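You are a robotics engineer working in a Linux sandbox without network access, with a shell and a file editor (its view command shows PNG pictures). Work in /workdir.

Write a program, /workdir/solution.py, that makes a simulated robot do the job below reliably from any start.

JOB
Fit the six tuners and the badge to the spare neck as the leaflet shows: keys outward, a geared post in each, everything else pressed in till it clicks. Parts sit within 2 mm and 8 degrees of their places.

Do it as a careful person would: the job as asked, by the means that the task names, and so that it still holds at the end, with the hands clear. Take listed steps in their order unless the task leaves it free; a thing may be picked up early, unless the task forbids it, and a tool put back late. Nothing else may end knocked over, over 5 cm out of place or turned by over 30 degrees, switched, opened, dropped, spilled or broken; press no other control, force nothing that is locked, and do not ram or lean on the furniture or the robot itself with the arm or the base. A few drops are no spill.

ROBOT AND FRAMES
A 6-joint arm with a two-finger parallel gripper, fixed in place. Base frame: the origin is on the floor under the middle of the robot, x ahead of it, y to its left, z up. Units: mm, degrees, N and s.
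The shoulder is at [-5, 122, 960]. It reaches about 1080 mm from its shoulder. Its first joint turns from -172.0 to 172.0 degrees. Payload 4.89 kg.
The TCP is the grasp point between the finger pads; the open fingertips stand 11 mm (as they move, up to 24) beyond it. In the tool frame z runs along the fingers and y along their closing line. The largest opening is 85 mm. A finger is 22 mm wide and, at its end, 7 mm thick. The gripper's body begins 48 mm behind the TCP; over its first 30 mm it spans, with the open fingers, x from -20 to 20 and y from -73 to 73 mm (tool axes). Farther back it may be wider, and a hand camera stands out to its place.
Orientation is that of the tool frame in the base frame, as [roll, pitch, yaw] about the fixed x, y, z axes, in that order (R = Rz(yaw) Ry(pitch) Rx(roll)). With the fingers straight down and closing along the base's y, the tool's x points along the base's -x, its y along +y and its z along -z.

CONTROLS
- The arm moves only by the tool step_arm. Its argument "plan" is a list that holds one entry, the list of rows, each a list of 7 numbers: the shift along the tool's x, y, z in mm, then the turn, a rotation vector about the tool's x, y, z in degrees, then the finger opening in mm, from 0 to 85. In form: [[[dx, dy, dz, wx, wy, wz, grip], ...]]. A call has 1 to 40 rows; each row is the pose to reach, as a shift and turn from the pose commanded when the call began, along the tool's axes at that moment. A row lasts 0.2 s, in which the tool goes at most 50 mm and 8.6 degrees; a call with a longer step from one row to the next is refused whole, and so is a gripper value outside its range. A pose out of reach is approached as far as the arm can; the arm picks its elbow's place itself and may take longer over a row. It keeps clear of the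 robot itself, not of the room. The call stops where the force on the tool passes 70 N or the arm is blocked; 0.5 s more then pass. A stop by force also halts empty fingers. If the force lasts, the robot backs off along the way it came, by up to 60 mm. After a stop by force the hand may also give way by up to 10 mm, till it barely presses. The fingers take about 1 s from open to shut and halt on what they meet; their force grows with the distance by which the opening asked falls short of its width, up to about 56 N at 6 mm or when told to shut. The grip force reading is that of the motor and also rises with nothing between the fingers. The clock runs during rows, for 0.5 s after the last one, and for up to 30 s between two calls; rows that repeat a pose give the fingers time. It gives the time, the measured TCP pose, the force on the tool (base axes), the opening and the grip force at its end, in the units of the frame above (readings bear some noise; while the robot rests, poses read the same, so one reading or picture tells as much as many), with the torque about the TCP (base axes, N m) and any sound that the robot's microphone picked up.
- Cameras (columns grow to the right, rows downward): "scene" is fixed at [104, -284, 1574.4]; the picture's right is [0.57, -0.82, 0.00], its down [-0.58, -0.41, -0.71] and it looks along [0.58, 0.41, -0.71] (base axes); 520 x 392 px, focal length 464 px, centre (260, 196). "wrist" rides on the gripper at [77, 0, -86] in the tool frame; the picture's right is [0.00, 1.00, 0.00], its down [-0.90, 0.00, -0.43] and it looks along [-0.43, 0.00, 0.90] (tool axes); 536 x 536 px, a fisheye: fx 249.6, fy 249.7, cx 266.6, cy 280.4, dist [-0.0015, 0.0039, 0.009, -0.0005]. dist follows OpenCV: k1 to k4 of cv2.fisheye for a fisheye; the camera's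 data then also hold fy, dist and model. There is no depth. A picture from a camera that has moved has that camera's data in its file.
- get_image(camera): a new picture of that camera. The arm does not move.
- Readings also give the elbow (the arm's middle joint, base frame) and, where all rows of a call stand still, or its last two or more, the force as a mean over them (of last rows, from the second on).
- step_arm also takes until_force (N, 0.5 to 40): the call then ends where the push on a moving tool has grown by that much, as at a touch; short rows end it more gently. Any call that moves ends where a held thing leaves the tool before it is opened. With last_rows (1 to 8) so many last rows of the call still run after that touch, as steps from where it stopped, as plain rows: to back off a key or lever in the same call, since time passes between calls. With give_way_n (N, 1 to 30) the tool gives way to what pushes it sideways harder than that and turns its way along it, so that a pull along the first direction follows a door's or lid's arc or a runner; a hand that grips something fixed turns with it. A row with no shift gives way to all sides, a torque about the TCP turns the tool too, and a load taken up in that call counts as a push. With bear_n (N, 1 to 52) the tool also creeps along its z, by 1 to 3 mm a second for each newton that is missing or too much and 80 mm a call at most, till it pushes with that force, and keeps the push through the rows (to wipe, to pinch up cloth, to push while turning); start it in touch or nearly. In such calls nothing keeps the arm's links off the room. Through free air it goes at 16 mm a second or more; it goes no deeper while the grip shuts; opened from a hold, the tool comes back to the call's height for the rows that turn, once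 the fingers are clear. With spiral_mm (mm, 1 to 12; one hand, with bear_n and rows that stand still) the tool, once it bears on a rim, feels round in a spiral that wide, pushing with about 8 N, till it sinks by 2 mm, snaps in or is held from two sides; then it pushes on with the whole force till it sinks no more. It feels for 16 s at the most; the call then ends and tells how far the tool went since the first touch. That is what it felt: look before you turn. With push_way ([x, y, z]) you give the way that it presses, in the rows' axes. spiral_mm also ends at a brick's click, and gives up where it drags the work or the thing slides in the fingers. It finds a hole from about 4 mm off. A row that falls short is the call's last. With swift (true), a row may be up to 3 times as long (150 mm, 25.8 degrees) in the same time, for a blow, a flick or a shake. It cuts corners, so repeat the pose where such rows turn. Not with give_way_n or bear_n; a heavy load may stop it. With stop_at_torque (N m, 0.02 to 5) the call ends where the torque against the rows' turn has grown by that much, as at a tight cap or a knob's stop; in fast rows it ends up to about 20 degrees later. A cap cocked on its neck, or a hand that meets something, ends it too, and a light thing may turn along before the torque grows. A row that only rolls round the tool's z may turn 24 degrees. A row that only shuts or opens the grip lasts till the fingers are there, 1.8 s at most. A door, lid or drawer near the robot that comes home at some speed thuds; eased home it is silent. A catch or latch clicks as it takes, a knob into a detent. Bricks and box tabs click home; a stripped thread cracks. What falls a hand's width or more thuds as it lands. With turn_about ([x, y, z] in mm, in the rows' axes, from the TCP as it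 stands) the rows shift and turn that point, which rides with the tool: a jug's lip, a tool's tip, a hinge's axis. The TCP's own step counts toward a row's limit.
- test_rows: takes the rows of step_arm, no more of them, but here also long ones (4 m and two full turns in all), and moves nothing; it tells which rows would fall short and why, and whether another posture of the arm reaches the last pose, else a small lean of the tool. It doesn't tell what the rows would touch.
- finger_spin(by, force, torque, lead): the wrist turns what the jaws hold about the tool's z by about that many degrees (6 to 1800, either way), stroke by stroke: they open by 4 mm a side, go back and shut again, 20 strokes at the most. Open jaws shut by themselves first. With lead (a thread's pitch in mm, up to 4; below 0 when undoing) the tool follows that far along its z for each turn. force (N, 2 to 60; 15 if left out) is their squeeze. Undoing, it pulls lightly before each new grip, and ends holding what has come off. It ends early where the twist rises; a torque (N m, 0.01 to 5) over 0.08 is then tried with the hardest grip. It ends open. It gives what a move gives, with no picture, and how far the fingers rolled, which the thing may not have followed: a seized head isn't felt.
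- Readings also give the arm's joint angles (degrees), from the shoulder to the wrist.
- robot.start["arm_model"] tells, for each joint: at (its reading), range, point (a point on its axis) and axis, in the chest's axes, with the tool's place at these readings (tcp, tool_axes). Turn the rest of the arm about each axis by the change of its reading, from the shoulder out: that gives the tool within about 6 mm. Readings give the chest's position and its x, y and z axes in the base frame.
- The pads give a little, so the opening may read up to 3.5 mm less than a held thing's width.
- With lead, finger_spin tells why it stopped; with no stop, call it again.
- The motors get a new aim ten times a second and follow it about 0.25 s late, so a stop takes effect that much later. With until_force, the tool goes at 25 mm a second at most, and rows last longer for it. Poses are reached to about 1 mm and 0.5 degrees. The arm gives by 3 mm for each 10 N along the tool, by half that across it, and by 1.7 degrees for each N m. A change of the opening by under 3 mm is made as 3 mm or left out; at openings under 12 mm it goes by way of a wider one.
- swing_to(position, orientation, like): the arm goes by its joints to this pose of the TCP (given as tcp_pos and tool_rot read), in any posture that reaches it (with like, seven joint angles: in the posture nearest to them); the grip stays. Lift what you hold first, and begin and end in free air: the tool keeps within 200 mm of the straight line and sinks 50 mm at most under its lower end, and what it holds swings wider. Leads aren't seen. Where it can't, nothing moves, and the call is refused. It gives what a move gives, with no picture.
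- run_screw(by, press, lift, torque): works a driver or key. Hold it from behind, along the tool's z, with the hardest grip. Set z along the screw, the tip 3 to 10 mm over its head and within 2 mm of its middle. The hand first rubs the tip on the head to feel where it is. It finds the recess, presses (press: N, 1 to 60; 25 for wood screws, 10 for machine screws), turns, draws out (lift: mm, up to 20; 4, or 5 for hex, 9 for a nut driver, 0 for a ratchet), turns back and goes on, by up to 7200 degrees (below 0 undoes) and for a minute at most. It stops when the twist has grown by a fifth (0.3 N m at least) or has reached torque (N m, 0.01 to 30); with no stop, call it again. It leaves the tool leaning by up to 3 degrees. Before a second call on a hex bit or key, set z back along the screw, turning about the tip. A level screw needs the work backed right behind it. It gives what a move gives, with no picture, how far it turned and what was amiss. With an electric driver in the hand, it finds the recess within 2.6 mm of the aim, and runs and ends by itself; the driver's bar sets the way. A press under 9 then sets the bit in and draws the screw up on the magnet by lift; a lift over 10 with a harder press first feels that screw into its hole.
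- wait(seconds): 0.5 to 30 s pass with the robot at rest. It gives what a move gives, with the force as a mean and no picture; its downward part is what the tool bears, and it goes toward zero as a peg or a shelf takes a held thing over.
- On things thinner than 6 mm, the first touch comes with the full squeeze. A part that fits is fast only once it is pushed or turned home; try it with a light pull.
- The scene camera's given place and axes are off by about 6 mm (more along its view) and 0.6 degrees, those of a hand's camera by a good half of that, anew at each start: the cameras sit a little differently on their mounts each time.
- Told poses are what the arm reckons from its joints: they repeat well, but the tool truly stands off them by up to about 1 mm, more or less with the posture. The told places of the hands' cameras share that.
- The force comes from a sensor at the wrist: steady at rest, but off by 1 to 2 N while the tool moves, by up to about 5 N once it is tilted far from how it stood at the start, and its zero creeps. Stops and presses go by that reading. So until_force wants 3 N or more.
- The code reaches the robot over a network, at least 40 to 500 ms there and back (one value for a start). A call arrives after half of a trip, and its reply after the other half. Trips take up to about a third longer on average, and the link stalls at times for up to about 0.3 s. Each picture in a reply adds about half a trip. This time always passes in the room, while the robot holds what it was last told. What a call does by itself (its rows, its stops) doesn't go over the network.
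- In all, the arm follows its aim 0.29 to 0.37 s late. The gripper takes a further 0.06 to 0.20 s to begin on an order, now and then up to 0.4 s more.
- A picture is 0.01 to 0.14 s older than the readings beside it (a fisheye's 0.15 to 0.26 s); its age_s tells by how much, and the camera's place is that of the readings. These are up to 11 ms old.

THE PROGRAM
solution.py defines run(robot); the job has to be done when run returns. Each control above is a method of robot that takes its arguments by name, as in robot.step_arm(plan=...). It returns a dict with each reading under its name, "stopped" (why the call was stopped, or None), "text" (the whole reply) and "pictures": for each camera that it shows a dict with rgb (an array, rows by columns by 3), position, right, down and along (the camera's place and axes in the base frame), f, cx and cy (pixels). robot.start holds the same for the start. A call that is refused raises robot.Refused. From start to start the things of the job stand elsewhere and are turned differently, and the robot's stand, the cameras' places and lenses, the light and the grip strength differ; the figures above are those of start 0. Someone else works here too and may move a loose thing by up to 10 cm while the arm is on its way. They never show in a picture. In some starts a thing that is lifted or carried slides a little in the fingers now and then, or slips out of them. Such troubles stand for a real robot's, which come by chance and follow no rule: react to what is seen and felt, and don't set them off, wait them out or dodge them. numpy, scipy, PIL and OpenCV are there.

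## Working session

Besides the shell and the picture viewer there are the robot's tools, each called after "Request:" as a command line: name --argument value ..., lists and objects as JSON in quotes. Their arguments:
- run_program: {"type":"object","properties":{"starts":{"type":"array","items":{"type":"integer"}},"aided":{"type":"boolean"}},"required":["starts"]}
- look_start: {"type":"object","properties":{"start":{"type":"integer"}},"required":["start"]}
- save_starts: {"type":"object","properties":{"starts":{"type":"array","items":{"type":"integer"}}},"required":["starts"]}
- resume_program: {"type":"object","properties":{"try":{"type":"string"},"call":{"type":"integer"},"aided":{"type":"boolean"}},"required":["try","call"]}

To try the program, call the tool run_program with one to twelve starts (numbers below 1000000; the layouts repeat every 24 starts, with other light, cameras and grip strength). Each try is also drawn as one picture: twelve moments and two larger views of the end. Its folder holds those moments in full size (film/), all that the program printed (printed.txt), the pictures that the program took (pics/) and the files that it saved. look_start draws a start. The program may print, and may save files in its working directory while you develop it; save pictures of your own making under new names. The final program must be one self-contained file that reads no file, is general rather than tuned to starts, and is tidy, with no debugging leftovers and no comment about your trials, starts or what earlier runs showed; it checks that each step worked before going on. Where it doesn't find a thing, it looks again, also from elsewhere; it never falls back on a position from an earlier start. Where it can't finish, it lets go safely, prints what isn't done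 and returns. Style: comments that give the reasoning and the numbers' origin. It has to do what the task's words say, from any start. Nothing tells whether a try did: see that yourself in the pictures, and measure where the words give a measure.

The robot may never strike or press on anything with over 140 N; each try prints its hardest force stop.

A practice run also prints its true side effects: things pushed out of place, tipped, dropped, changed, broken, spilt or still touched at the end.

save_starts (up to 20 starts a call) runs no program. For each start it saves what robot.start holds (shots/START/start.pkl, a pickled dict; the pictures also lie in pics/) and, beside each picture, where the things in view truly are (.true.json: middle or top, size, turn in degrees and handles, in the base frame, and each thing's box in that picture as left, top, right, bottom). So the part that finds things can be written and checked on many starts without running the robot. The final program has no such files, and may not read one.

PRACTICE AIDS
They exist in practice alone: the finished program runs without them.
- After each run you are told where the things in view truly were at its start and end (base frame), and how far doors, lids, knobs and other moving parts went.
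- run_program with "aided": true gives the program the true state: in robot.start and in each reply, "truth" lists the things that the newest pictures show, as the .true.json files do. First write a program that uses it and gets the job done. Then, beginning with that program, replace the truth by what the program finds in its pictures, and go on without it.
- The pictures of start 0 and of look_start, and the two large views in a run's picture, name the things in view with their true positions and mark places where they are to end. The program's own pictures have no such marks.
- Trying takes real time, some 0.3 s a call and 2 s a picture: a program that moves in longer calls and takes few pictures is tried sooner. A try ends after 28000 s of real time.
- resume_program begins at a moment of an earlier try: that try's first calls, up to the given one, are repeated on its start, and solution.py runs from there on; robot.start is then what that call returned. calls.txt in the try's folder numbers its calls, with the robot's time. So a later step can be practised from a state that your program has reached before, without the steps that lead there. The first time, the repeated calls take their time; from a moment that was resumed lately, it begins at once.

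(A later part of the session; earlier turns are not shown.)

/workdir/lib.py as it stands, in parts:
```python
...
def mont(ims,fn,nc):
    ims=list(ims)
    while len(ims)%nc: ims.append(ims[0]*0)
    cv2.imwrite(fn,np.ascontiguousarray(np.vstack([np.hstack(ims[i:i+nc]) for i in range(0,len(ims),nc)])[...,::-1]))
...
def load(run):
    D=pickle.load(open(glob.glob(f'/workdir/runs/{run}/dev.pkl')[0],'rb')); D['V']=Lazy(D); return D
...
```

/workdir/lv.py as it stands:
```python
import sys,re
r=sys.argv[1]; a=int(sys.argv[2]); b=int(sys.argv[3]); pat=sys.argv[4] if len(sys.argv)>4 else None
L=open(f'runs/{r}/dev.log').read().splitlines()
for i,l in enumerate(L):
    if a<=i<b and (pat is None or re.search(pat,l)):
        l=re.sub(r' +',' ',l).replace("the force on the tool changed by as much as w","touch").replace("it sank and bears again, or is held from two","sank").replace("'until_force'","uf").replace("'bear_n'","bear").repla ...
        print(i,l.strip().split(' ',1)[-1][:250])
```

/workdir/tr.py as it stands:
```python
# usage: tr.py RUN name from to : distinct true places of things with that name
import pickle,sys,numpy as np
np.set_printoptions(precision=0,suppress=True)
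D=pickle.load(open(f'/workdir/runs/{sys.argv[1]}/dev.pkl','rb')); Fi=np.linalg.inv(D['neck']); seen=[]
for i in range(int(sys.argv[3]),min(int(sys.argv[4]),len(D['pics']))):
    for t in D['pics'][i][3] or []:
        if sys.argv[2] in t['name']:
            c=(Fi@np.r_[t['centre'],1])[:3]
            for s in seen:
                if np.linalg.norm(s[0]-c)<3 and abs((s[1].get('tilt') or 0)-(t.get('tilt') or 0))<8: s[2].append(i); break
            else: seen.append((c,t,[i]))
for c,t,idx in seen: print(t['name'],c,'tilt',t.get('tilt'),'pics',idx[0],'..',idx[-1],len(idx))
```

Request:
run_program --starts '[80,81,82,84,90,91]' --aided true

```text
start 80: the program ran to its end; ended at 1387 s after 552 calls; force stops 0; side effects: none; picture: runs/019_start80/film.png
truly, at the start (base frame, mm): geared post middle [424.0, -321.0, 762.0], turned 132.0 degrees; geared post middle [535.0, -325.0, 762.0], turned 97.0 degrees; geared post middle [481.0, -592.0, 762.0], turned 4.0 degrees; geared post middle [493.0, -300.0, 762.0], turned -51.0 degrees; geared post middle [537.0, -443.0, 762.0], turned -171.0 degrees; geared post middle [428.0, -594.0, 762.0], turned 64.0 degrees; treble tuner middle [751.0, -106.0, 752.0], turned 77.0 degrees; treble tuner middle [676.0, -180.0, 749.0], turned -29.0 degrees; treble tuner middle [565.0, -181.0, 762.0], turned -135.0 degrees; bass tuner middle [793.0, -39.0, 750.0], turned -133.0 degrees; bass tuner middle [832.0, 72.0, 752.0], turned 91.0 degrees; bass tuner middle [608.0, -250.0, 750.0], turned -46.0 degrees; tuner cap middle [336.0, -374.0, 763.0], turned -135.0 degrees; tuner cap middle [367.0, -405.0, 763.0], turned -135.0 degrees; tuner cap middle [397.0, -435.0, 763.0], turned -135.0 degrees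; tuner cap middle [427.0, -466.0, 763.0], turned -135.0 degrees
truly, at the end (base frame, mm): treble tuner middle [605.0, -390.0, 792.0], turned -136.0 degrees; bass tuner middle [582.0, -304.0, 792.0], turned -134.0 degrees; bass tuner middle [613.0, -273.0, 792.0], turned -135.0 degrees; bass tuner middle [551.0, -334.0, 792.0], turned -137.0 degrees; tuner cap middle [596.0, -313.0, 803.0], turned -165.0 degrees; tuner cap middle [596.0, -375.0, 803.0], turned -150.0 degrees; tuner cap middle [565.0, -344.0, 803.0], turned -165.0 degrees; tuner cap middle [658.0, -313.0, 803.0], turned -150.0 degrees; pearl badge middle [553.0, -387.0, 789.0], turned 43.0 degrees; badge holder middle [460.0, -262.0, 747.0], turned -135.0 degrees; tuner holder middle [643.0, -78.0, 750.0], turned -135.0 degrees; gear holder middle [430.0, -433.0, 760.0], turned -135.0 degrees; leaflet middle [775.0, -499.0, 873.0], turned -140.0 degrees
All parts are fitted.

start 81: the program ran to its end; ended at 1403 s after 529 calls; force stops 0; side effects: none; picture: runs/019_start81/film.png
truly, at the start (base frame, mm): geared post middle [577.0, -28.0, 762.0], turned -32.0 degrees; geared post middle [1045.0, -64.0, 762.0], turned -11.0 degrees; geared post middle [706.0, 95.0, 762.0], turned 162.0 degrees; geared post middle [996.0, -41.0, 762.0], turned -41.0 degrees; geared post middle [877.0, 185.0, 762.0], turned -96.0 degrees; geared post middle [757.0, -126.0, 762.0], turned -76.0 degrees; treble tuner middle [720.0, 620.0, 752.0], turned -105.0 degrees; treble tuner middle [742.0, 154.0, 752.0], turned -172.0 degrees; treble tuner middle [585.0, 63.0, 750.0], turned -147.0 degrees; bass tuner middle [752.0, 363.0, 752.0], turned 83.0 degrees; bass tuner middle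 [763.0, 258.0, 748.0], turned 54.0 degrees; bass tuner middle [620.0, 223.0, 762.0], turned -86.0 degrees; tuner cap middle [658.0, -51.0, 763.0], turned -88.0 degrees; tuner cap middle [701.0, -50.0, 763.0], turned -88.0 degrees; tuner cap middle [744.0, -48.0, 763.0], turned -88.0 degrees; tuner cap middle [787.0, -46.0, 763.0], turned -88.0 degrees
truly, at the end (base frame, mm): treble tuner middle [854.0, 146.0, 792.0], turned -91.0 degrees; treble tuner middle [854.0, 102.0, 792.0], turned -91.0 degrees; treble tuner middle [854.0, 190.0, 792.0], turned -90.0 degrees; bass tuner middle [776.0, 146.0, 792.0], turned -90.0 degrees; bass tuner middle [776.0, 102.0, 792.0], turned -89.0 degrees; bass tuner middle [776.0, 191.0, 792.0], turned -90.0 degrees; tuner cap middle [837.0, 194.0, 803.0], turned -89.0 degrees; tuner cap middle [837.0, 150.0, 803.0], turned -119.0 degrees; tuner cap middle [793.0, 150.0, 803.0], turned -133.0 degrees; tuner cap middle [793.0, 194.0, 803.0], turned -119.0 degrees; tuner cap middle [793.0, 106.0, 803.0], turned -73.0 degrees; tuner cap middle [837.0, 106.0, 803.0], turned -120.0 degrees; pearl badge middle [815.0, 67.0, 789.0], turned -90.0 degrees; badge holder middle [660.0, 90.0, 747.0], turned -90.0 degrees; tuner holder middle [631.0, 303.0, 750.0], turned -86.0 degrees; gear holder middle [764.0, -23.0, 760.0], turned -88.0 degrees
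All parts are fitted.

start 82: the program ran to its end; ended at 1393 s after 554 calls; force stops 0; side effects: none; picture: runs/019_start82/film.png
truly, at the start (base frame, mm): geared post middle [610.0, 4.0, 762.0], turned 97.0 degrees; geared post middle [699.0, -14.0, 762.0], turned -24.0 degrees; geared post middle [592.0, 78.0, 762.0], turned 122.0 degrees; geared post middle [713.0, 52.0, 762.0], turned 144.0 degrees; geared post middle [635.0, 115.0, 762.0], turned 146.0 degrees; treble tuner middle [565.0, 165.0, 752.0], turned -162.0 degrees; treble tuner middle [764.0, 298.0, 750.0], turned -69.0 degrees; treble tuner middle [571.0, 297.0, 750.0], turned 14.0 degrees; bass tuner middle [672.0, 545.0, 750.0], turned -16.0 degrees; bass tuner middle [753.0, 369.0, 752.0], turned -113.0 degrees; bass tuner middle [582.0, -67.0, 752.0], turned -109.0 degrees; tuner cap middle [662.0, -148.0, 763.0], turned -86.0 degrees; tuner cap middle [705.0, -145.0, 763.0], turned -86.0 degrees; tuner cap middle [748.0, -142.0, 763.0], turned -86.0 degrees; tuner cap middle [791.0, -139.0, 763.0], turned -86.0 degrees; tuner cap middle [834.0, -135.0, 763.0], turned -86.0 degrees
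truly, at the end (base frame, mm): treble tuner middle [854.0, 140.0, 792.0], turned -91.0 degrees; treble tuner middle [854.0, 52.0, 792.0], turned -92.0 degrees; treble tuner middle [854.0, 96.0, 792.0], turned -91.0 degrees; bass tuner middle [776.0, 140.0, 792.0], turned -88.0 degrees; bass tuner middle [776.0, 97.0, 792.0], turned -90.0 degrees; bass tuner middle [776.0, 53.0, 792.0], turned -90.0 degrees; tuner cap middle [793.0, 144.0, 803.0], turned -127.0 degrees; tuner cap middle [837.0, 144.0, 803.0], turned -117.0 degrees; tuner cap middle [793.0, 56.0, 803.0], turned -127.0 degrees; tuner cap middle [793.0, 100.0, 803.0], turned -104.0 degrees; tuner cap middle [837.0, 100.0, 803.0], turned -99.0 degrees; tuner cap middle [837.0, 56.0, 803.0], turned -68.0 degrees; pearl badge middle [815.0, 17.0, 789.0], turned -161.0 degrees; badge holder middle [660.0, 40.0, 747.0], turned -90.0 degrees; tuner holder middle [660.0, 300.0, 750.0], turned -90.0 degrees; gear holder middle [769.0, -119.0, 760.0], turned -86.0 degrees
All parts are fitted.

start 84: the program ran to its end; ended at 1723 s after 619 calls; force stops 0; side effects: none; picture: runs/019_start84/film.png
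truly, at the start (base frame, mm): geared post middle [585.0, -312.0, 762.0], turned -177.0 degrees; geared post middle [633.0, -187.0, 762.0], turned -12.0 degrees; geared post middle [462.0, -385.0, 762.0], turned 138.0 degrees; geared post middle [591.0, -239.0, 762.0], turned 97.0 degrees; geared post middle [728.0, -549.0, 762.0], turned -28.0 degrees; geared post middle [392.0, -497.0, 762.0], turned -39.0 degrees; treble tuner middle [607.0, -431.0, 752.0], turned -161.0 degrees; treble tuner middle [742.0, -216.0, 762.0], turned -135.0 degrees; treble tuner middle [900.0, -189.0, 752.0], turned -13.0 degrees; bass tuner middle [1008.0, -19.0, 750.0], turned -174.0 degrees; bass tuner middle [798.0, -457.0, 752.0], turned -58.0 degrees; bass tuner middle [682.0, -227.0, 762.0], turned -135.0 degrees; tuner cap middle [446.0, -476.0, 763.0], turned -131.0 degrees; tuner cap middle [479.0, -504.0, 763.0], turned -131.0 degrees; tuner cap middle [511.0, -532.0, 763.0], turned -131.0 degrees; tuner cap middle [544.0, -560.0, 763.0], turned -131.0 degrees
truly, at the end (base frame, mm): treble tuner middle [712.0, -496.0, 792.0], turned -135.0 degrees; treble tuner middle [743.0, -465.0, 792.0], turned -135.0 degrees; treble tuner middle [774.0, -433.0, 792.0], turned -135.0 degrees; bass tuner middle [719.0, -378.0, 792.0], turned -136.0 degrees; bass tuner middle [656.0, -441.0, 792.0], turned -133.0 degrees; bass tuner middle [688.0, -409.0, 792.0], turned -136.0 degrees; tuner cap middle [733.0, -388.0, 803.0], turned -150.0 degrees; tuner cap middle [765.0, -419.0, 803.0], turned -163.0 degrees; tuner cap middle [671.0, -450.0, 803.0], turned -164.0 degrees; tuner cap middle [733.0, -450.0, 803.0], turned -104.0 degrees; tuner cap middle [702.0, -481.0, 803.0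], turned -163.0 degrees; tuner cap middle [702.0, -419.0, 803.0], turned -164.0 degrees; pearl badge middle [659.0, -493.0, 789.0], turned 75.0 degrees; badge holder middle [566.0, -367.0, 747.0], turned -135.0 degrees; tuner holder middle [750.0, -184.0, 750.0], turned -135.0 degrees; gear holder middle [544.0, -527.0, 760.0], turned -131.0 degrees
Setback: the bass tuner is not in the fingers as it should be.
All parts are fitted.

start 90: the program ran to its end; ended at 1525 s after 588 calls; force stops 0; side effects: none; picture: runs/019_start90/film.png
truly, at the start (base frame, mm): geared post middle [743.0, -356.0, 762.0], turned 40.0 degrees; geared post middle [481.0, -223.0, 762.0], turned 68.0 degrees; geared post middle [559.0, -293.0, 762.0], turned 135.0 degrees; geared post middle [771.0, -321.0, 762.0], turned 128.0 degrees; geared post middle [520.0, -542.0, 762.0], turned 42.0 degrees; geared post middle [701.0, -335.0, 762.0], turned -130.0 degrees; treble tuner middle [817.0, -59.0, 752.0], turned -22.0 degrees; treble tuner middle [537.0, -98.0, 750.0], turned 53.0 degrees; treble tuner middle [791.0, -228.0, 750.0], turned -145.0 degrees; bass tuner middle [704.0, -151.0, 750.0], turned -35.0 degrees; bass tuner middle [668.0, 88.0, 752.0], turned 130.0 degrees; bass tuner middle [610.0, -214.0, 750.0], turned -45.0 degrees; tuner cap middle [407.0, -304.0, 763.0], turned -135.0 degrees; tuner cap middle [437.0, -334.0, 763.0], turned -135.0 degrees; tuner cap middle [468.0, -364.0, 763.0], turned -135.0 degrees; tuner cap middle [498.0, -395.0, 763.0], turned -135.0 degrees
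truly, at the end (base frame, mm): treble tuner middle [708.0, -288.0, 792.0], turned -135.0 degrees; treble tuner middle [738.0, -257.0, 792.0], turned -136.0 degrees; treble tuner middle [677.0, -319.0, 792.0], turned -134.0 degrees; bass tuner middle [621.0, -264.0, 792.0], turned -134.0 degrees; bass tuner middle [684.0, -201.0, 792.0], turned -136.0 degrees; bass tuner middle [652.0, -233.0, 792.0], turned -135.0 degrees; tuner cap middle [636.0, -273.0, 803.0], turned 179.0 degrees; tuner cap middle [698.0, -211.0, 803.0], turned -165.0 degrees; tuner cap middle [667.0, -242.0, 803.0], turned -106.0 degrees; tuner cap middle [698.0, -273.0, 803.0], turned -90.0 degrees; tuner cap middle [667.0, -304.0, 803.0], turned -151.0 degrees; tuner cap middle [729.0, -242.0, 803.0], turned -135.0 degrees; pearl badge middle [624.0, -317.0, 789.0], turned 41.0 degrees; badge holder middle [530.0, -191.0, 747.0], turned -135.0 degrees; tuner holder middle [714.0, -7.0, 750.0], turned -135.0 degrees; gear holder middle [500.0, -362.0, 760.0], turned -135.0 degrees
Setback: the treble tuner is caught on something.
All parts are fitted.

start 91: the program ran to its end; ended at 2705 s after 1127 calls; force stops 0; side effects: tn bass3 on the floor; picture: runs/019_start91/film.png
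truly, at the start (base frame, mm): geared post middle [651.0, 105.0, 762.0], turned 64.0 degrees; geared post middle [800.0, -92.0, 762.0], turned 96.0 degrees; geared post middle [762.0, 300.0, 762.0], turned -15.0 degrees; geared post middle [634.0, 319.0, 762.0], turned -164.0 degrees; geared post middle [813.0, 59.0, 762.0], turned 16.0 degrees; geared post middle [643.0, 141.0, 762.0], turned 139.0 degrees; treble tuner middle [657.0, 512.0, 752.0], turned -67.0 degrees; treble tuner middle [462.0, 455.0, 752.0], turned -154.0 degrees; treble tuner middle [478.0, 270.0, 750.0], turned 7.0 degrees; bass tuner middle [636.0, 441.0, 752.0], turned -179.0 degrees; bass tuner middle [543.0, 422.0, 762.0], turned -90.0 degrees; bass tuner middle [781.0, 243.0, 752.0], turned -168.0 degrees; tuner cap middle [553.0, -27.0, 763.0], turned -90.0 degrees; tuner cap middle [596.0, -27.0, 763.0], turned -90.0 degrees; tuner cap middle [639.0, -27.0, 763.0], turned -90.0 degrees; tuner cap middle [682.0, -27.0, 763.0], turned -90.0 degrees
truly, at the end (base frame, mm): geared post middle [651.0, 105.0, 762.0], turned 64.0 degrees; geared post middle [800.0, -92.0, 762.0], turned 96.0 degrees; geared post middle [762.0, 300.0, 762.0], turned -15.0 degrees; geared post middle [634.0, 319.0, 762.0], turned -164.0 degrees; geared post middle [813.0, 59.0, 762.0], turned 16.0 degrees; geared post middle [643.0, 141.0, 762.0], turned 139.0 degrees; treble tuner middle [754.0, 152.0, 792.0], turned -91.0 degrees; treble tuner middle [754.0, 240.0, 792.0], turned -91.0 degrees; treble tuner middle [754.0, 197.0, 792.0], turned -90.0 degrees; bass tuner middle [676.0, 152.0, 792.0], turned -88.0 degrees; bass tuner middle [676.0, 196.0, 792.0], turned -88.0 degrees; bass tuner middle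 [384.0, 790.0, 10.0], turned 135.0 degrees; tuner cap middle [553.0, -27.0, 763.0], turned -90.0 degrees; tuner cap middle [596.0, -27.0, 763.0], turned -90.0 degrees; tuner cap middle [639.0, -27.0, 763.0], turned -90.0 degrees; tuner cap middle [682.0, -27.0, 763.0], turned -90.0 degrees
Setback: the bass tuner is not in the fingers as it should be.
Setback: there is no bass tuner where one was expected.
Setback: there is no bass tuner where one was expected.
Setback: there is no bass tuner where one was expected.
Setback: there is no bass tuner where one was expected.
Setback: there is no bass tuner where one was expected.
Setback: no loose bass tuner is to be seen.
Setback: there is no bass tuner where one was expected.
Setback: there is no bass tuner where one was expected.
Setback: there is no bass tuner where one was expected.
Setback: there is no bass tuner where one was expected.
Setback: there is no bass tuner where one was expected.
Setback: there is no bass tuner where one was expected.
Setback: there is no bass tuner where one was expected.
Setback: there is no bass tuner where one was expected.
Setback: there is no bass tuner where one was expected.
Setback: there is no bass tuner where one was expected.
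Setback: there is no bass tuner where one was expected.
Setback: there is no bass tuner where one was expected.
Setback: there is no bass tuner where one was expected.
Setback: no loose bass tuner is to be seen.
Setback: there is no bass tuner where one was expected.
Setback: there is no bass tuner where one was expected.
Setback: there is no bass tuner where one was expected.
Setback: no loose bass tuner is to be seen.
Setback: there is no bass tuner where one was expected.
Setback: there is no bass tuner where one was expected.
Stopping: a bass tuner could not be fitted. Not fitted: 1 x bass tuner, 6 x post, 6 x cap, 1 x badge.
```

```bash
cd /workdir; python lv.py 019_start91 0 95; python tr.py 019_start91 bass 0 200
```

```text
0 neck [714.5 199.7 739.3] 0.03701746819215694 mount [80. -1.5 -87.]
1 >survey [9]
2 found <tr [-58.2 311.4 12.2] tilt 46 key 13 s0.58> <tr [-237.5 69.1 10.4] tilt 22 key 99 s0.45> <tr [-252.5 255.4 12.3] tilt 46 key -73 s0.45>
3 found <ba [66. 43.6 11.6] tilt 46 key 112 s0.51> <ba [-78.6 240.2 12.8] tilt 48 key 100 s0.51> <ba [-171.7 221.1 22.5] tilt 2 key -180 s0.51>
4 found <po [85.2 -291.7 23.5] tilt 0 key 90 s0.59> <po [98.2 -141.6 22.8] tilt 1 key 90 s0.56> <po [47.4 100.3 22.4] tilt 0 key 90 s0.53> <po [-81. 118.9 23.3] tilt 1 key 90 s0.52> <po [-63.7 -95.1 23.1] tilt 0 key 90 s0.47> <po [-72.3 -59. 22.5] tilt
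5 found <ca [9.3 -227.2 23.1] tilt 0 key 90 s0.54> <ca [52.1 -227.2 23.2] tilt 0 key 90 s0.47> <ca [-33.7 -227.3 23.2] tilt 0 key 90 s0.46> <ca [-162.6 -227. 23.1] tilt 0 key 90 s0.39> <ca [-119.7 -227.2 23.4] tilt 0 key 90 s0.36> <ca [-76.5 -227.2 23.
6 found <ba [-131.5 -9.2 6.2] tilt 0 key 90 s0.52>
7 >clear_head
8 >fit_one treble
9 <inspect <treble [-57.9 311.5 11.9] tilt 46 key 14 s0.59>
10 take <plan 9.4 w18 tilt 27> -> <treble [38.9 -47.5 51.5] tilt 0 key 0 s0.00>
11 lastlook pic37 s0.58 moved [-0.3 -0.1 -0.] [0. 0. -0.9]
12 regard pic38 moved [0.1 0.2 0.5] [-0.9 -2. 2.3] lean 22 truth-est [0.7 -0.5 -0.6] tilt 1 vs 2
13 send#84 t166.6 {uf: 5} @[21.5 -35.7 83.6] off [0.2 0.2 3.3] tilt 22 F [0.2, -0.5, -0.7] w 18.0 touch
14 send#85 t171.5 {bear: 10, sp: 3} @[20.6 -36.2 81.3] off [-0.9 -0.5 -2.3] tilt 22 F [-1.73, -1.19, 6.52] w 17.6 sank
15 send#86 t173.3 {bear: 30} @[21.1 -35.9 79.6] off [0.5 0.3 -1.7] tilt 23 F [-4.46, -1.62, 20.86] w 18.0 ['heard: snap']
16 <let_go <treble [39.4 -47.7 51.3] tilt 1 key 1 s0.59>
17 >fit_one treble
18 <inspect <treble [-237.4 68.9 9.7] tilt 22 key 100 s0.53>
19 take <plan 8.0 w18 tilt 22> -> <treble [38.9 -3.4 51.5] tilt 0 key 0 s0.00>
20 lastlook pic42 s0.58 moved [0.2 0.1 -0.] [-0. 0. -0.5]
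21 regard pic43 moved [-0.8 0. -0.6] [0. -0.2 -0.2] lean 0 truth-est [0.6 1. -1.1] tilt 0 vs 0
22 send#108 t237.0 {bear: 30} @[21.3 7. 78.3] off [-0.2 -0.4 -1.7] tilt 0 F [-5.84, -0.68, 22.03] w 18.0 ['heard: snap']
23 <let_go <treble [39.1 -4. 51.3] tilt 0 key -0 s0.53>
24 >fit_one treble
25 <inspect <treble [-252. 255.2 12.2] tilt 48 key -73 s0.44>
26 take <plan 8.4 w18 tilt 48> -> <treble [38.9 40.7 51.5] tilt 0 key 0 s0.00>
27 lastlook pic47 s0.47 moved [0.2 -0.1 -0.] [-0. 0. 2.]
28 regard pic48 moved [0.2 0.1 0.4] [0. 0.7 0.7] lean 1 truth-est [-0.4 -0.2 -0.8] tilt 3 vs 1
29 send#128 t290.1 {uf: 5} @[22.3 52.7 88.9] off [0.8 1. 10.2] tilt 1 F [0.5, 0.3, -0.2] w 18.0 touch
30 send#129 t294.5 {bear: 10, sp: 3} @[21.6 51.6 78.7] off [-0.7 -1.1 -10.2] tilt 0 F [-0.8, -0.02, 6.07] w 18.0 ['heard: snap'] sank
31 <let_go <treble [39.1 40.3 51.7] tilt 1 key 0 s0.44>
32 >fit_one bass
33 <inspect <bass [65.9 43.4 12.] tilt 45 key 111 s0.48>
34 take <plan 27.7 w52 tilt 12> -> <bass [-132.2 445.8 15.4] tilt 21 key -58 s0.00>
35 lastlook pic52 s0.32 moved [-0.1 0.2 -0.] [0. 0. 0.4]
36 send#148 t353.2 {} @[-146.7 439.5 113.7] off [-0.4 -0.4 0.2] tilt 38 F [2.7, -0.2, -1.6] w 0.0 the held thing left the tool; the commanded p
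37 !bring ('the bass is not in the fingers as it should be')
38 send#149 t354.8 {} @[-146.9 439.6 113.7] off [-0.2 0.1 0.] tilt 38 F [2.88, -0.05, -1.43] w 31.0 ['heard: thud']
39 <let_go <bass [-132.6 445.2 93.5] tilt 22 key -59 s0.48>
40 >search_for <bass [-132.6 445.2 93.5] tilt 22 key -59 s0.48>
41 <fixtures_stand True
42 found <ba [-78.6 240.2 12.8] tilt 48 key 100 s0.51> <ba [-171.7 221.1 22.5] tilt 2 key -180 s0.51> {'thorough': True}
43 <inspect <bass [-78.4 240.2 11.7] tilt 45 key 100 s0.57>
44 take <plan 9.0 w18 tilt 35> -> <bass [-38.9 -47.4 51.5] tilt 0 key 180 s0.00>
45 lastlook pic64 s0.56 moved [-0.2 -0.2 0.] [0. 0. -0.2]
46 regard pic65 moved [-0.4 0. 0.7] [-0.1 -2.9 0.3] lean 13 truth-est [0. 0.3 -1.2] tilt 2 vs 3
47 send#184 t458.6 {uf: 5} @[-21.6 -34.5 90.] off [-0.1 0.2 9.2] tilt 13 F [-0.1, -0.3, -0.8] w 18.0 touch
48 send#185 t466.8 {bear: 10, sp: 3} @[-21.1 -35.6 82.3] off [0.5 -1.1 -7.7] tilt 12 F [-0.54, -0.32, 6.88] w 18.0 sank
49 send#186 t468.6 {bear: 30} @[-21.3 -35.2 80.8] off [-0.2 0.4 -1.5] tilt 13 F [-6.89, -0.9, 22.35] w 18.0
50 <let_go <bass [-38.6 -47.8 51.4] tilt 0 key 180 s0.57>
51 seated [66] True
52 >tamp <bass [-38.9 -47.4 51.5] tilt 0 key 180 s0.30>
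53 send#194 t484.0 {bear: 52} @[-21.9 -44. 87.4] off [0. 0.3 -1.7] tilt 1 F [-11.29, -0.76, 41.62] w 0.0 ['heard: snap']
54 >fit_one bass
55 <inspect <bass [-171.6 221.3 21.7] tilt 2 key -179 s0.54>
56 take <plan 6.2 w18 tilt 2> -> <bass [-38.9 -3.3 51.5] tilt 0 key 180 s0.00>
57 lastlook pic70 s0.43 moved [-0.1 0.5 -0.] [0. 0. -0.8]
58 regard pic71 moved [-0.2 -0. 0.] [0. -2. -0.6] lean 2 truth-est [0.9 -0.8 -1.4] tilt 2 vs 2
59 send#214 t547.9 {uf: 5} @[-21.3 8. 88.6] off [0.6 0.1 8.5] tilt 2 F [-0.6, -1.0, 0.1] w 18.0 touch
60 send#215 t550.4 {bear: 10, sp: 3} @[-21.5 7.9 80.3] off [-0.2 -0.1 -8.3] tilt 2 F [-1.29, -0.77, 5.28] w 18.0 sank
61 send#216 t552.2 {bear: 30} @[-21.5 8.2 78.8] off [0. 0.3 -1.5] tilt 2 F [-5.92, -0.6, 22.4] w 18.0
62 <let_go <bass [-38.6 -2.9 50.2] tilt 0 key 179 s0.54>
63 seated [72] True
64 >tamp <bass [-38.9 -3.3 51.5] tilt 0 key 180 s0.30>
65 send#224 t567.2 {bear: 52} @[-18.9 -0.2 87.6] off [2.7 -0.2 -1.5] tilt 1 F [-7.04, -1.33, 40.78] w 0.0 ['heard: snap']
66 send#225 t568.9 {} @[-22.2 -0.2 92.8] off [-2.7 0.1 -24.8] tilt 0 F [-0.26, -0.81, -0.26] w 0.0 ['heard: pop']
67 >tamp <bass [-38.9 -3.3 51.5] tilt 0 key 180 s0.30>
68 send#230 t578.7 {bear: 52} @[-21.9 0.1 87.5] off [-0.2 -0.2 -1.5] tilt 1 F [-11.43, -0.87, 41.34] w 0.0 ['heard: snap']
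69 >fit_one bass
70 >survey
71 found
72 found <po [85.4 -291.5 22.8] tilt 1 key 90 s0.53> <po [-63.6 -94.9 23.2] tilt 1 key 90 s0.52> <po [47.4 99.9 22.6] tilt 0 key 90 s0.51> <po [-81.3 119.1 22.8] tilt 1 key 90 s0.49> <po [98.3 -141. 22.8] tilt 1 key 90 s0.48> <po [-71.7 -58.3 23.] tilt 
73 found <ca [52.4 -227.4 22.8] tilt 0 key 90 s0.47> <ca [9.3 -227.5 22.6] tilt 0 key 90 s0.44> <ca [-33.5 -227.1 23.] tilt 0 key 90 s0.41> <ca [-119.6 -227.3 23.] tilt 0 key 90 s0.38> <ca [-76.4 -227.2 23.1] tilt 0 key 90 s0.38> <ca [-162.6 -227.1 23.3
74 found <ba [-131.3 -9.5 6.7] tilt 0 key 90 s0.50>
75 found <ba [-260.6 -411.7 26.] tilt 71 key 116 s0.26> <ba [-266.2 -442.6 11.9] tilt 68 key -103 s0.20> {'thorough': True}
76 !inspect ('there is no bass where one was expected')
77 !inspect ('there is no bass where one was expected')
78 >survey
79 found
80 found <po [85.2 -291.5 23.] tilt 0 key 90 s0.61> <po [-63.6 -94.5 23.2] tilt 1 key 90 s0.59> <po [-81.3 119.2 23.] tilt 1 key 90 s0.56> <po [-71.8 -58.1 22.9] tilt 1 key 90 s0.55> <po [47.2 100.1 22.9] tilt 0 key 90 s0.54> <po [97.8 -140.9 23.1] tilt
81 found <ca [52.2 -226.9 22.8] tilt 0 key 90 s0.54> <ca [9.1 -226.8 22.8] tilt 0 key 90 s0.52> <ca [-33.5 -226.7 22.7] tilt 0 key 90 s0.39> <ca [-162.6 -226.6 23.2] tilt 0 key 90 s0.39> <ca [-76.7 -226.8 23.] tilt 0 key 90 s0.38> <ca [-119.8 -226.7 23.
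82 found <ba [-131.5 -9.1 6.5] tilt 0 key 90 s0.48> <ba [-202.1 -290.9 5.7] tilt 0 key 90 s0.28>
83 found <ba [-262.6 -316.7 23.6] tilt 67 key -82 s0.31> <ba [-267.3 -373.6 28.4] tilt 88 key 11 s0.26> <ba [-265.6 -391.2 26.4] tilt 132 key 54 s0.25> {'thorough': True}
84 !inspect ('there is no bass where one was expected')
85 !inspect ('there is no bass where one was expected')
86 !inspect ('there is no bass where one was expected')
87 >survey
88 found
89 found <po [85.1 -291.6 23.7] tilt 0 key 90 s0.63> <po [-81.2 118.8 23.2] tilt 1 key 90 s0.56> <po [47.3 99.5 23.1] tilt 1 key 90 s0.54> <po [-72.1 -58.9 23.] tilt 1 key 90 s0.50> <po [97.4 -141.1 23.5] tilt 0 key 90 s0.47> <po [-64.2 -94.8 23.3] tilt
90 found <ca [9.2 -227.1 23.3] tilt 0 key 90 s0.54> <ca [51.9 -227.2 23.3] tilt 0 key 90 s0.48> <ca [-33.7 -227.1 23.2] tilt 0 key 90 s0.45> <ca [-162.8 -227.1 23.2] tilt 0 key 90 s0.40> <ca [-119.7 -227.2 23.3] tilt 0 key 90 s0.36> <ca [-76.6 -227.3 23
91 found <ba [-131.6 -9.4 6.5] tilt 0 key 90 s0.52>
92 found {'thorough': True}
93 seated [150, 151, 152] False
94 >survey
bass tuner [-78. 241.  13.] tilt 47 pics 0 .. 64 65
bass tuner [-171.  222.   23.] tilt 2 pics 0 .. 70 71
bass tuner [67. 43. 13.] tilt 47 pics 0 .. 52 53
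bass tuner [-330.  591. -729.] tilt 21 pics 53 .. 199 147
bass tuner [-41. -48.  91.] tilt 2 pics 65 .. 65 1
bass tuner [-39. -48.  54.] tilt 1 pics 66 .. 199 134
bass tuner [-38.  -4.  92.] tilt 2 pics 71 .. 71 1
bass tuner [-39.  -4.  54.] tilt 0 pics 72 .. 199 128
```

```bash
cd /workdir; for s in 80 81 82 84 90; do echo == $s; python lv.py 019_start$s 0 400 'take|!|let_go.*tilt [1-9][0-9]|drag|search_for|tamp' | grep -v "tilt [0-9] key" | head -40; done
```

```text
== 80
17 take <plan 28.1 w24 tilt 24> -> <treble [-181.2 516.3 16.4] tilt 19 key 154 s0.00>
19 <let_go <treble [-182.1 516.6 16.4] tilt 19 key 154 s0.56>
== 81
== 82
47 take <plan 28.0 w16 tilt 42> -> <bass [-188.8 491.3 9.6] tilt 11 key -65 s0.00>
49 <let_go <bass [-188.7 491.7 9.6] tilt 11 key -65 s0.61>
== 84
21 take <plan 28.9 w60 tilt 0> -> <treble [-160.8 430.4 12.] tilt 27 key 130 s0.00>
23 <let_go <treble [-160.5 430.5 11.9] tilt 27 key 130 s0.52>
44 take <plan 23.7 w56 tilt 0> -> <bass [-170.1 427.9 11.6] tilt 18 key -66 s0.00>
46 <let_go <bass [-171. 427.5 11.7] tilt 18 key -66 s0.61>
60 !bring ('the bass is not in the fingers as it should be')
75 take <plan 51.3 w10 tilt 50> -> <bass [-167.8 462.5 29.2] tilt 102 key -180 s0.00>
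77 <let_go <bass [-167.2 463. 28.9] tilt 102 key -180 s0.60>
79 take <plan 29.5 w6 tilt 4> -> <bass [-159. 454.6 24.6] tilt 50 key -46 s0.00>
81 <let_go <bass [-158.7 454. 24.3] tilt 50 key -46 s0.45>
== 90
10 take <plan 27.2 w20 tilt 12> -> <treble [-135.9 426.7 9.6] tilt 21 key 158 s0.00>
12 <let_go <treble [53.6 98.8 80.] tilt 21 key -7 s0.67>
13 !bring ('the treble is caught on something')
14 >search_for <treble [53.6 98.8 80.] tilt 21 key -7 s0.67>
18 take <plan 27.0 w56 tilt 0> -> <treble [-156.2 435. 9.9] tilt 32 key 118 s0.00>
20 <let_go <treble [-155.1 434.9 10.3] tilt 33 key 118 s0.63>
36 take <plan 23.3 w18 tilt 12> -> <treble [-157.1 459.4 11.4] tilt 24 key 162 s0.00>
38 <let_go <treble [-157.2 459.4 11.7] tilt 24 key 162 s0.58>
```

```bash
cd /workdir; sed -n 138,152p runs/019_start91/calls.txt | cut -c1-400; ls runs/019_start91 runs/019_start91/film; python lv.py 019_start90 8 24; python lv.py 019_start84 52 100
```

```text
138 315.0 s step_arm
139 315.1 s get_image
140 327.4 s step_arm
141 330.8 s step_arm
142 333.6 s step_arm
143 333.7 s get_image
144 338.0 s step_arm
145 340.4 s step_arm
146 346.5 s step_arm
147 351.5 s step_arm
148 353.2 s step_arm
149 354.8 s step_arm
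150 359.8 s step_arm
151 364.8 s step_arm
152 366.8 s step_arm
runs/019_start91:
calls.txt
dev.log
dev.pkl
film
film.png
pics
printed.txt
solution.py

runs/019_start91/film:
00_0s.png
01_55s.png
02_143s.png
03_209s.png
04_334s.png
05_555s.png
06_902s.png
07_1187s.png
08_1485s.png
09_1778s.png
10_2234s.png
11_2705s.png
8 >fit_one treble
9 <inspect <treble [55.3 98.4 10.1] tilt 20 key -7 s0.67>
10 take <plan 27.2 w20 tilt 12> -> <treble [-135.9 426.7 9.6] tilt 21 key 158 s0.00>
11 lastlook pic37 s0.74 moved [-0.2 -0.1 -0.] [-0. 0. -0.3]
12 <let_go <treble [53.6 98.8 80.] tilt 21 key -7 s0.67>
13 !bring ('the treble is caught on something')
14 >search_for <treble [53.6 98.8 80.] tilt 21 key -7 s0.67>
15 <fixtures_stand True
16 found <tr [77.1 137.3 8.5] tilt 46 key 39 s0.65> <tr [-45.8 235.7 12.7] tilt 46 key 104 s0.55> <tr [-215.5 10.4 9.1] tilt 22 key -170 s0.38> {'thorough': True}
17 <inspect <treble [77.2 137.4 8.8] tilt 46 key 39 s0.63>
18 take <plan 27.0 w56 tilt 0> -> <treble [-156.2 435. 9.9] tilt 32 key 118 s0.00>
19 lastlook pic49 s0.53 moved [-0.5 0.3 0.] [0. -0. 0.3]
20 <let_go <treble [-155.1 434.9 10.3] tilt 33 key 118 s0.63>
21 <inspect <treble [-156.4 434. 9.] tilt 47 key 110 s0.60>
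22 take <plan 10.8 w18 tilt 28> -> <treble [38.9 -47.5 51.5] tilt 0 key 0 s0.00>
23 lastlook pic53 s0.65 moved [-0. 0.4 -0.] [0. 0. 0.1]
52 send#203 t523.6 {bear: 10, sp: 3} @[-20.5 -33.4 81.1] off [0.4 0.4 -8.7] tilt 8 F [-0.56, 0.0, 6.49] w 17.7 sank
53 send#204 t525.4 {bear: 30} @[-20.4 -33.3 79.4] off [0.2 0. -1.7] tilt 8 F [-4.16, 3.23, 21.91] w 17.7 ['heard: snap']
54 <let_go <bass [-38.7 -46.7 49.3] tilt 1 key 180 s0.60>
55 >fit_one bass
56 <inspect <bass [-87.3 499.2 9.5] tilt 22 key 138 s0.65>
57 take <plan 6.6 w18 tilt 22> -> <bass [-38.9 -3.3 51.5] tilt 0 key 180 s0.00>
58 lastlook pic67 s0.56 moved [0.1 0.1 -0.] [-0. -0. -0.9]
59 send#223 t580.6 {} @[-36.8 142.1 117.2] off [84. 106.5 -0.7] tilt 6 F [-0.1, -0.4, -0.9] w 0.0 the held thing left the tool; the commanded p
60 !bring ('the bass is not in the fingers as it should be')
61 <let_go <bass [-53.3 136.7 87.4] tilt 7 key 169 s0.65>
62 >search_for <bass [-53.3 136.7 87.4] tilt 7 key 169 s0.65>
63 <fixtures_stand True
64 found <ba [-171.8 121.7 22.2] tilt 2 key -180 s0.53> <ba [-64.1 217. 11.1] tilt 170 key -164 s0.52> {'thorough': True}
65 <inspect <bass [-171.7 121.8 21.8] tilt 2 key -180 s0.54>
66 take <plan 6.2 w18 tilt 2> -> <bass [-38.9 -3.3 51.5] tilt 0 key 180 s0.00>
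67 lastlook pic76 s0.42 moved [-0. 0.3 -0.] [0. 0. -0.5]
68 regard pic77 moved [-0.1 -0.1 0.1] [-0. 0.4 -1.] lean 0 truth-est [0.3 0.7 -0.6] tilt 1 vs 0
69 send#254 t700.8 {uf: 5} @[-21.7 7.3 88.1] off [0.5 0.2 8.3] tilt 0 F [0.4, 0.0, -0.3] w 18.0 touch
70 send#255 t706.6 {bear: 10, sp: 3} @[-22.7 6.8 80.8] off [-1.1 0.4 -7.3] tilt 1 F [-0.44, -0.38, 6.76] w 18.0 sank
71 send#256 t708.4 {bear: 30} @[-22.2 7.1 79.1] off [0.6 -0.2 -1.7] tilt 1 F [-1.79, 2.17, 21.2] w 18.0 ['heard: snap']
72 <let_go <bass [-38.6 -3.1 50.4] tilt 1 key -180 s0.54>
73 >fit_one bass
74 <inspect <bass [-64. 216.5 10.9] tilt 170 key -163 s0.60>
75 take <plan 51.3 w10 tilt 50> -> <bass [-167.8 462.5 29.2] tilt 102 key -180 s0.00>
76 lastlook pic81 s0.54 moved [0.4 -0.1 0.] [-0. -0. -0.1]
77 <let_go <bass [-167.2 463. 28.9] tilt 102 key -180 s0.60>
78 <inspect <bass [-159.6 466.2 24.4] tilt 91 key 44 s0.45>
79 take <plan 29.5 w6 tilt 4> -> <bass [-159. 454.6 24.6] tilt 50 key -46 s0.00>
80 lastlook pic85 s0.47 moved [0.4 -0.1 0.] [0. 0. -0.5]
81 <let_go <bass [-158.7 454. 24.3] tilt 50 key -46 s0.45>
82 <inspect <bass [-138. 451.8 9.7] tilt 20 key -21 s0.52>
83 take <plan 9.6 w18 tilt 6> -> <bass [-38.9 40.8 51.5] tilt 0 key 180 s0.00>
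84 lastlook pic89 s0.59 moved [0.3 0.3 -0.] [0. 0. 0.5]
85 regard pic90 moved [-0.1 -0.1 0.] [0.2 0.9 0.7] lean 21 truth-est [-0.3 -0.1 -0.3] tilt 2 vs 1
86 send#315 t908.3 {uf: 5} @[-21. 49.3 91.7] off [0.5 -0.2 10.] tilt 21 F [0.0, -1.4, 1.3] w 18.0 touch
87 send#316 t925.7 {bear: 10, sp: 3} @[-21.2 47.5 89.2] off [-1.4 -1.1 -2.5] tilt 21 F [-1.58, -1.3, 8.47] w 17.1
88 regard pic91 moved [0.9 0.4 0.2] [-1.9 15.7 -3.5] lean 37 truth-est [-0.7 -0.3 -0.7] tilt 16 vs 16
89 send#321 t935.8 {uf: 5} @[-20.4 55.2 88.2] off [-0. 0.3 9.7] tilt 37 F [-0.7, -1.5, 1.5] w 17.1 touch
90 send#322 t942.0 {bear: 10, sp: 5} @[-20.6 52.6 81.2] off [-2. -1.7 -7.] tilt 36 F [-0.56, -1.05, 8.01] w 17.1 sank
91 send#323 t943.8 {bear: 30} @[-20.3 52. 80.6] off [-0.2 -0.6 -0.6] tilt 37 F [-5.82, 0.6, 23.5] w 17.1
92 <let_go <bass [-38.9 37.6 53.5] tilt 0 key -179 s0.52>
93 seated [92] True
94 >tamp <bass [-38.9 40.8 51.5] tilt 0 key 180 s0.30>
95 send#330 t956.5 {uf: 5} @[-21.3 43.9 89.7] off [0.4 -0.6 1.8] tilt 0 F [0.5, -0.7, 0.3] w 0.0 touch
96 send#331 t959.3 {bear: 52} @[-21.4 44.2 87.7] off [0.1 0.3 -2.] tilt 0 F [-8.49, 6.43, 39.98] w 0.0 ['heard: snap']
97 >fit_one post
98 <inspect <post [-216.6 -145.2 23.] tilt 1 key 135 s0.58>
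99 take <plan 6.6 w13 tilt 1> -> <post [22. -44.1 51.7] tilt 0 key 120 s0.00>
```

```bash
cd /workdir; cat > solution.py <<'E'
import pickle, numpy as np
def run(robot):
    out=[]
    s=robot.start
    print({k:s[k] for k in ('time_s','tcp_pos','tool_rot','grip_width','gripper_force','force')})
    for i in range(4):
        r=robot.get_image(camera='wrist'); out.append(r['pictures']['wrist']['rgb'])
        print([(t['name'],t['centre'],t.get('tilt')) for t in r.get('truth',[]) if 'bass' in t['name'] and t['centre'][2]>790])
        r=robot.wait(seconds=1.0); print(r['time_s'],r['grip_width'],r['gripper_force'],r['stopped'])
    pickle.dump(out,open('x.pkl','wb'))
E
```

```text
(no output)
```

Request:
resume_program --try "019_start91" --call 146 --aided true

```text
start 91: the program ran to its end; ended at 354 s after 8 calls; force stops 0; side effects: tn bass3 is still touched; picture: runs/020_start91/film.png
truly, at the start (base frame, mm): geared post middle [651.0, 105.0, 762.0], turned 64.0 degrees; geared post middle [800.0, -92.0, 762.0], turned 96.0 degrees; geared post middle [762.0, 300.0, 762.0], turned -15.0 degrees; geared post middle [634.0, 319.0, 762.0], turned -164.0 degrees; geared post middle [813.0, 59.0, 762.0], turned 16.0 degrees; geared post middle [643.0, 141.0, 762.0], turned 139.0 degrees; treble tuner middle [657.0, 512.0, 752.0], turned -67.0 degrees; treble tuner middle [462.0, 455.0, 752.0], turned -154.0 degrees; treble tuner middle [478.0, 270.0, 750.0], turned 7.0 degrees; bass tuner middle [636.0, 441.0, 752.0], turned -179.0 degrees; bass tuner middle [543.0, 422.0, 762.0], turned -90.0 degrees; bass tuner middle [781.0, 243.0, 752.0], turned -168.0 degrees; tuner cap middle [553.0, -27.0, 763.0], turned -90.0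 degrees; tuner cap middle [596.0, -27.0, 763.0], turned -90.0 degrees; tuner cap middle [639.0, -27.0, 763.0], turned -90.0 degrees; tuner cap middle [682.0, -27.0, 763.0], turned -90.0 degrees
truly, at the end (base frame, mm): geared post middle [651.0, 105.0, 762.0], turned 64.0 degrees; geared post middle [800.0, -92.0, 762.0], turned 96.0 degrees; geared post middle [762.0, 300.0, 762.0], turned -15.0 degrees; geared post middle [634.0, 319.0, 762.0], turned -164.0 degrees; geared post middle [813.0, 59.0, 762.0], turned 16.0 degrees; geared post middle [643.0, 141.0, 762.0], turned 139.0 degrees; treble tuner middle [754.0, 152.0, 792.0], turned -91.0 degrees; treble tuner middle [754.0, 240.0, 792.0], turned -91.0 degrees; treble tuner middle [754.0, 197.0, 792.0], turned -90.0 degrees; bass tuner middle [636.0, 441.0, 752.0], turned -179.0 degrees; bass tuner middle [543.0, 422.0, 762.0], turned -90.0 degrees; bass tuner middle [797.0, 260.0, 829.0], turned -155.0 degrees; tuner cap middle [553.0, -27.0, 763.0], turned -90.0 degrees; tuner cap middle [596.0, -27.0, 763.0], turned -90.0 degrees; tuner cap middle [639.0, -27.0, 763.0], turned -90.0 degrees; tuner cap middle [682.0, -27.0, 763.0], turned -90.0 degrees
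{'time_s': 346.5, 'tcp_pos': [801.3, 243.7, 853.4], 'tool_rot': [-179.9, -12.1, -164.8], 'grip_width': 18.0, 'gripper_force': 63.2, 'force': [-1.5, -0.4, -0.3]}
[('bass tuner', [797.0, 260.0, 829.0], 38)]
348.2 18.0 62.5 None
[('bass tuner', [797.0, 260.0, 829.0], 38)]
350.0 18.0 62.4 None
[('bass tuner', [797.0, 260.0, 829.0], 38)]
351.8 18.0 62.5 None
[('bass tuner', [797.0, 260.0, 829.0], 38)]
353.5 18.0 62.8 None
```

Request:
resume_program --try "019_start91" --call 147 --aided true

```text
start 91: the program ran to its end; ended at 359 s after 8 calls; force stops 0; side effects: tn bass3 is still touched; picture: runs/021_start91/film.png
truly, at the start (base frame, mm): geared post middle [651.0, 105.0, 762.0], turned 64.0 degrees; geared post middle [800.0, -92.0, 762.0], turned 96.0 degrees; geared post middle [762.0, 300.0, 762.0], turned -15.0 degrees; geared post middle [634.0, 319.0, 762.0], turned -164.0 degrees; geared post middle [813.0, 59.0, 762.0], turned 16.0 degrees; geared post middle [643.0, 141.0, 762.0], turned 139.0 degrees; treble tuner middle [657.0, 512.0, 752.0], turned -67.0 degrees; treble tuner middle [462.0, 455.0, 752.0], turned -154.0 degrees; treble tuner middle [478.0, 270.0, 750.0], turned 7.0 degrees; bass tuner middle [636.0, 441.0, 752.0], turned -179.0 degrees; bass tuner middle [543.0, 422.0, 762.0], turned -90.0 degrees; bass tuner middle [781.0, 243.0, 752.0], turned -168.0 degrees; tuner cap middle [553.0, -27.0, 763.0], turned -90.0 degrees; tuner cap middle [596.0, -27.0, 763.0], turned -90.0 degrees; tuner cap middle [639.0, -27.0, 763.0], turned -90.0 degrees; tuner cap middle [682.0, -27.0, 763.0], turned -90.0 degrees
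truly, at the end (base frame, mm): geared post middle [651.0, 105.0, 762.0], turned 64.0 degrees; geared post middle [800.0, -92.0, 762.0], turned 96.0 degrees; geared post middle [762.0, 300.0, 762.0], turned -15.0 degrees; geared post middle [634.0, 319.0, 762.0], turned -164.0 degrees; geared post middle [813.0, 59.0, 762.0], turned 16.0 degrees; geared post middle [643.0, 141.0, 762.0], turned 139.0 degrees; treble tuner middle [754.0, 152.0, 792.0], turned -91.0 degrees; treble tuner middle [754.0, 240.0, 792.0], turned -91.0 degrees; treble tuner middle [754.0, 197.0, 792.0], turned -90.0 degrees; bass tuner middle [636.0, 441.0, 752.0], turned -179.0 degrees; bass tuner middle [543.0, 422.0, 762.0], turned -90.0 degrees; bass tuner middle [617.0, 554.0, 825.0], turned 13.0 degrees; tuner cap middle [553.0, -27.0, 763.0], turned -90.0 degrees; tuner cap middle [596.0, -27.0, 763.0], turned -90.0 degrees; tuner cap middle [639.0, -27.0, 763.0], turned -90.0 degrees; tuner cap middle [682.0, -27.0, 763.0], turned -90.0 degrees
{'time_s': 351.5, 'tcp_pos': [612.1, 562.7, 852.9], 'tool_rot': [-161.1, -22.1, -10.8], 'grip_width': 18.0, 'gripper_force': 63.2, 'force': [1.8, 0.1, -1.3]}
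[('bass tuner', [617.0, 554.0, 825.0], 32)]
353.3 18.0 62.7 None
[('bass tuner', [617.0, 554.0, 825.0], 32)]
355.0 18.0 62.8 None
[('bass tuner', [617.0, 554.0, 825.0], 32)]
356.8 18.0 62.6 None
[('bass tuner', [617.0, 554.0, 825.0], 32)]
358.5 17.6 63.3 None
```

```bash
cd /workdir; python - <<'E'
from lib import *
D=load('019_start91')
a=pickle.load(open('runs/020_start91/x.pkl','rb'))[0]; b=pickle.load(open('runs/021_start91/x.pkl','rb'))
ims=[D['pics'][52][0]['rgb'],a,b[0],b[3]]
mont([cv2.resize(np.uint8(255*(i[190:410,156:376,:3]/255)**.7),(440,440),interpolation=cv2.INTER_CUBIC) for i in ims],'v/a.png',4)
E
```

```text
(no output)
```

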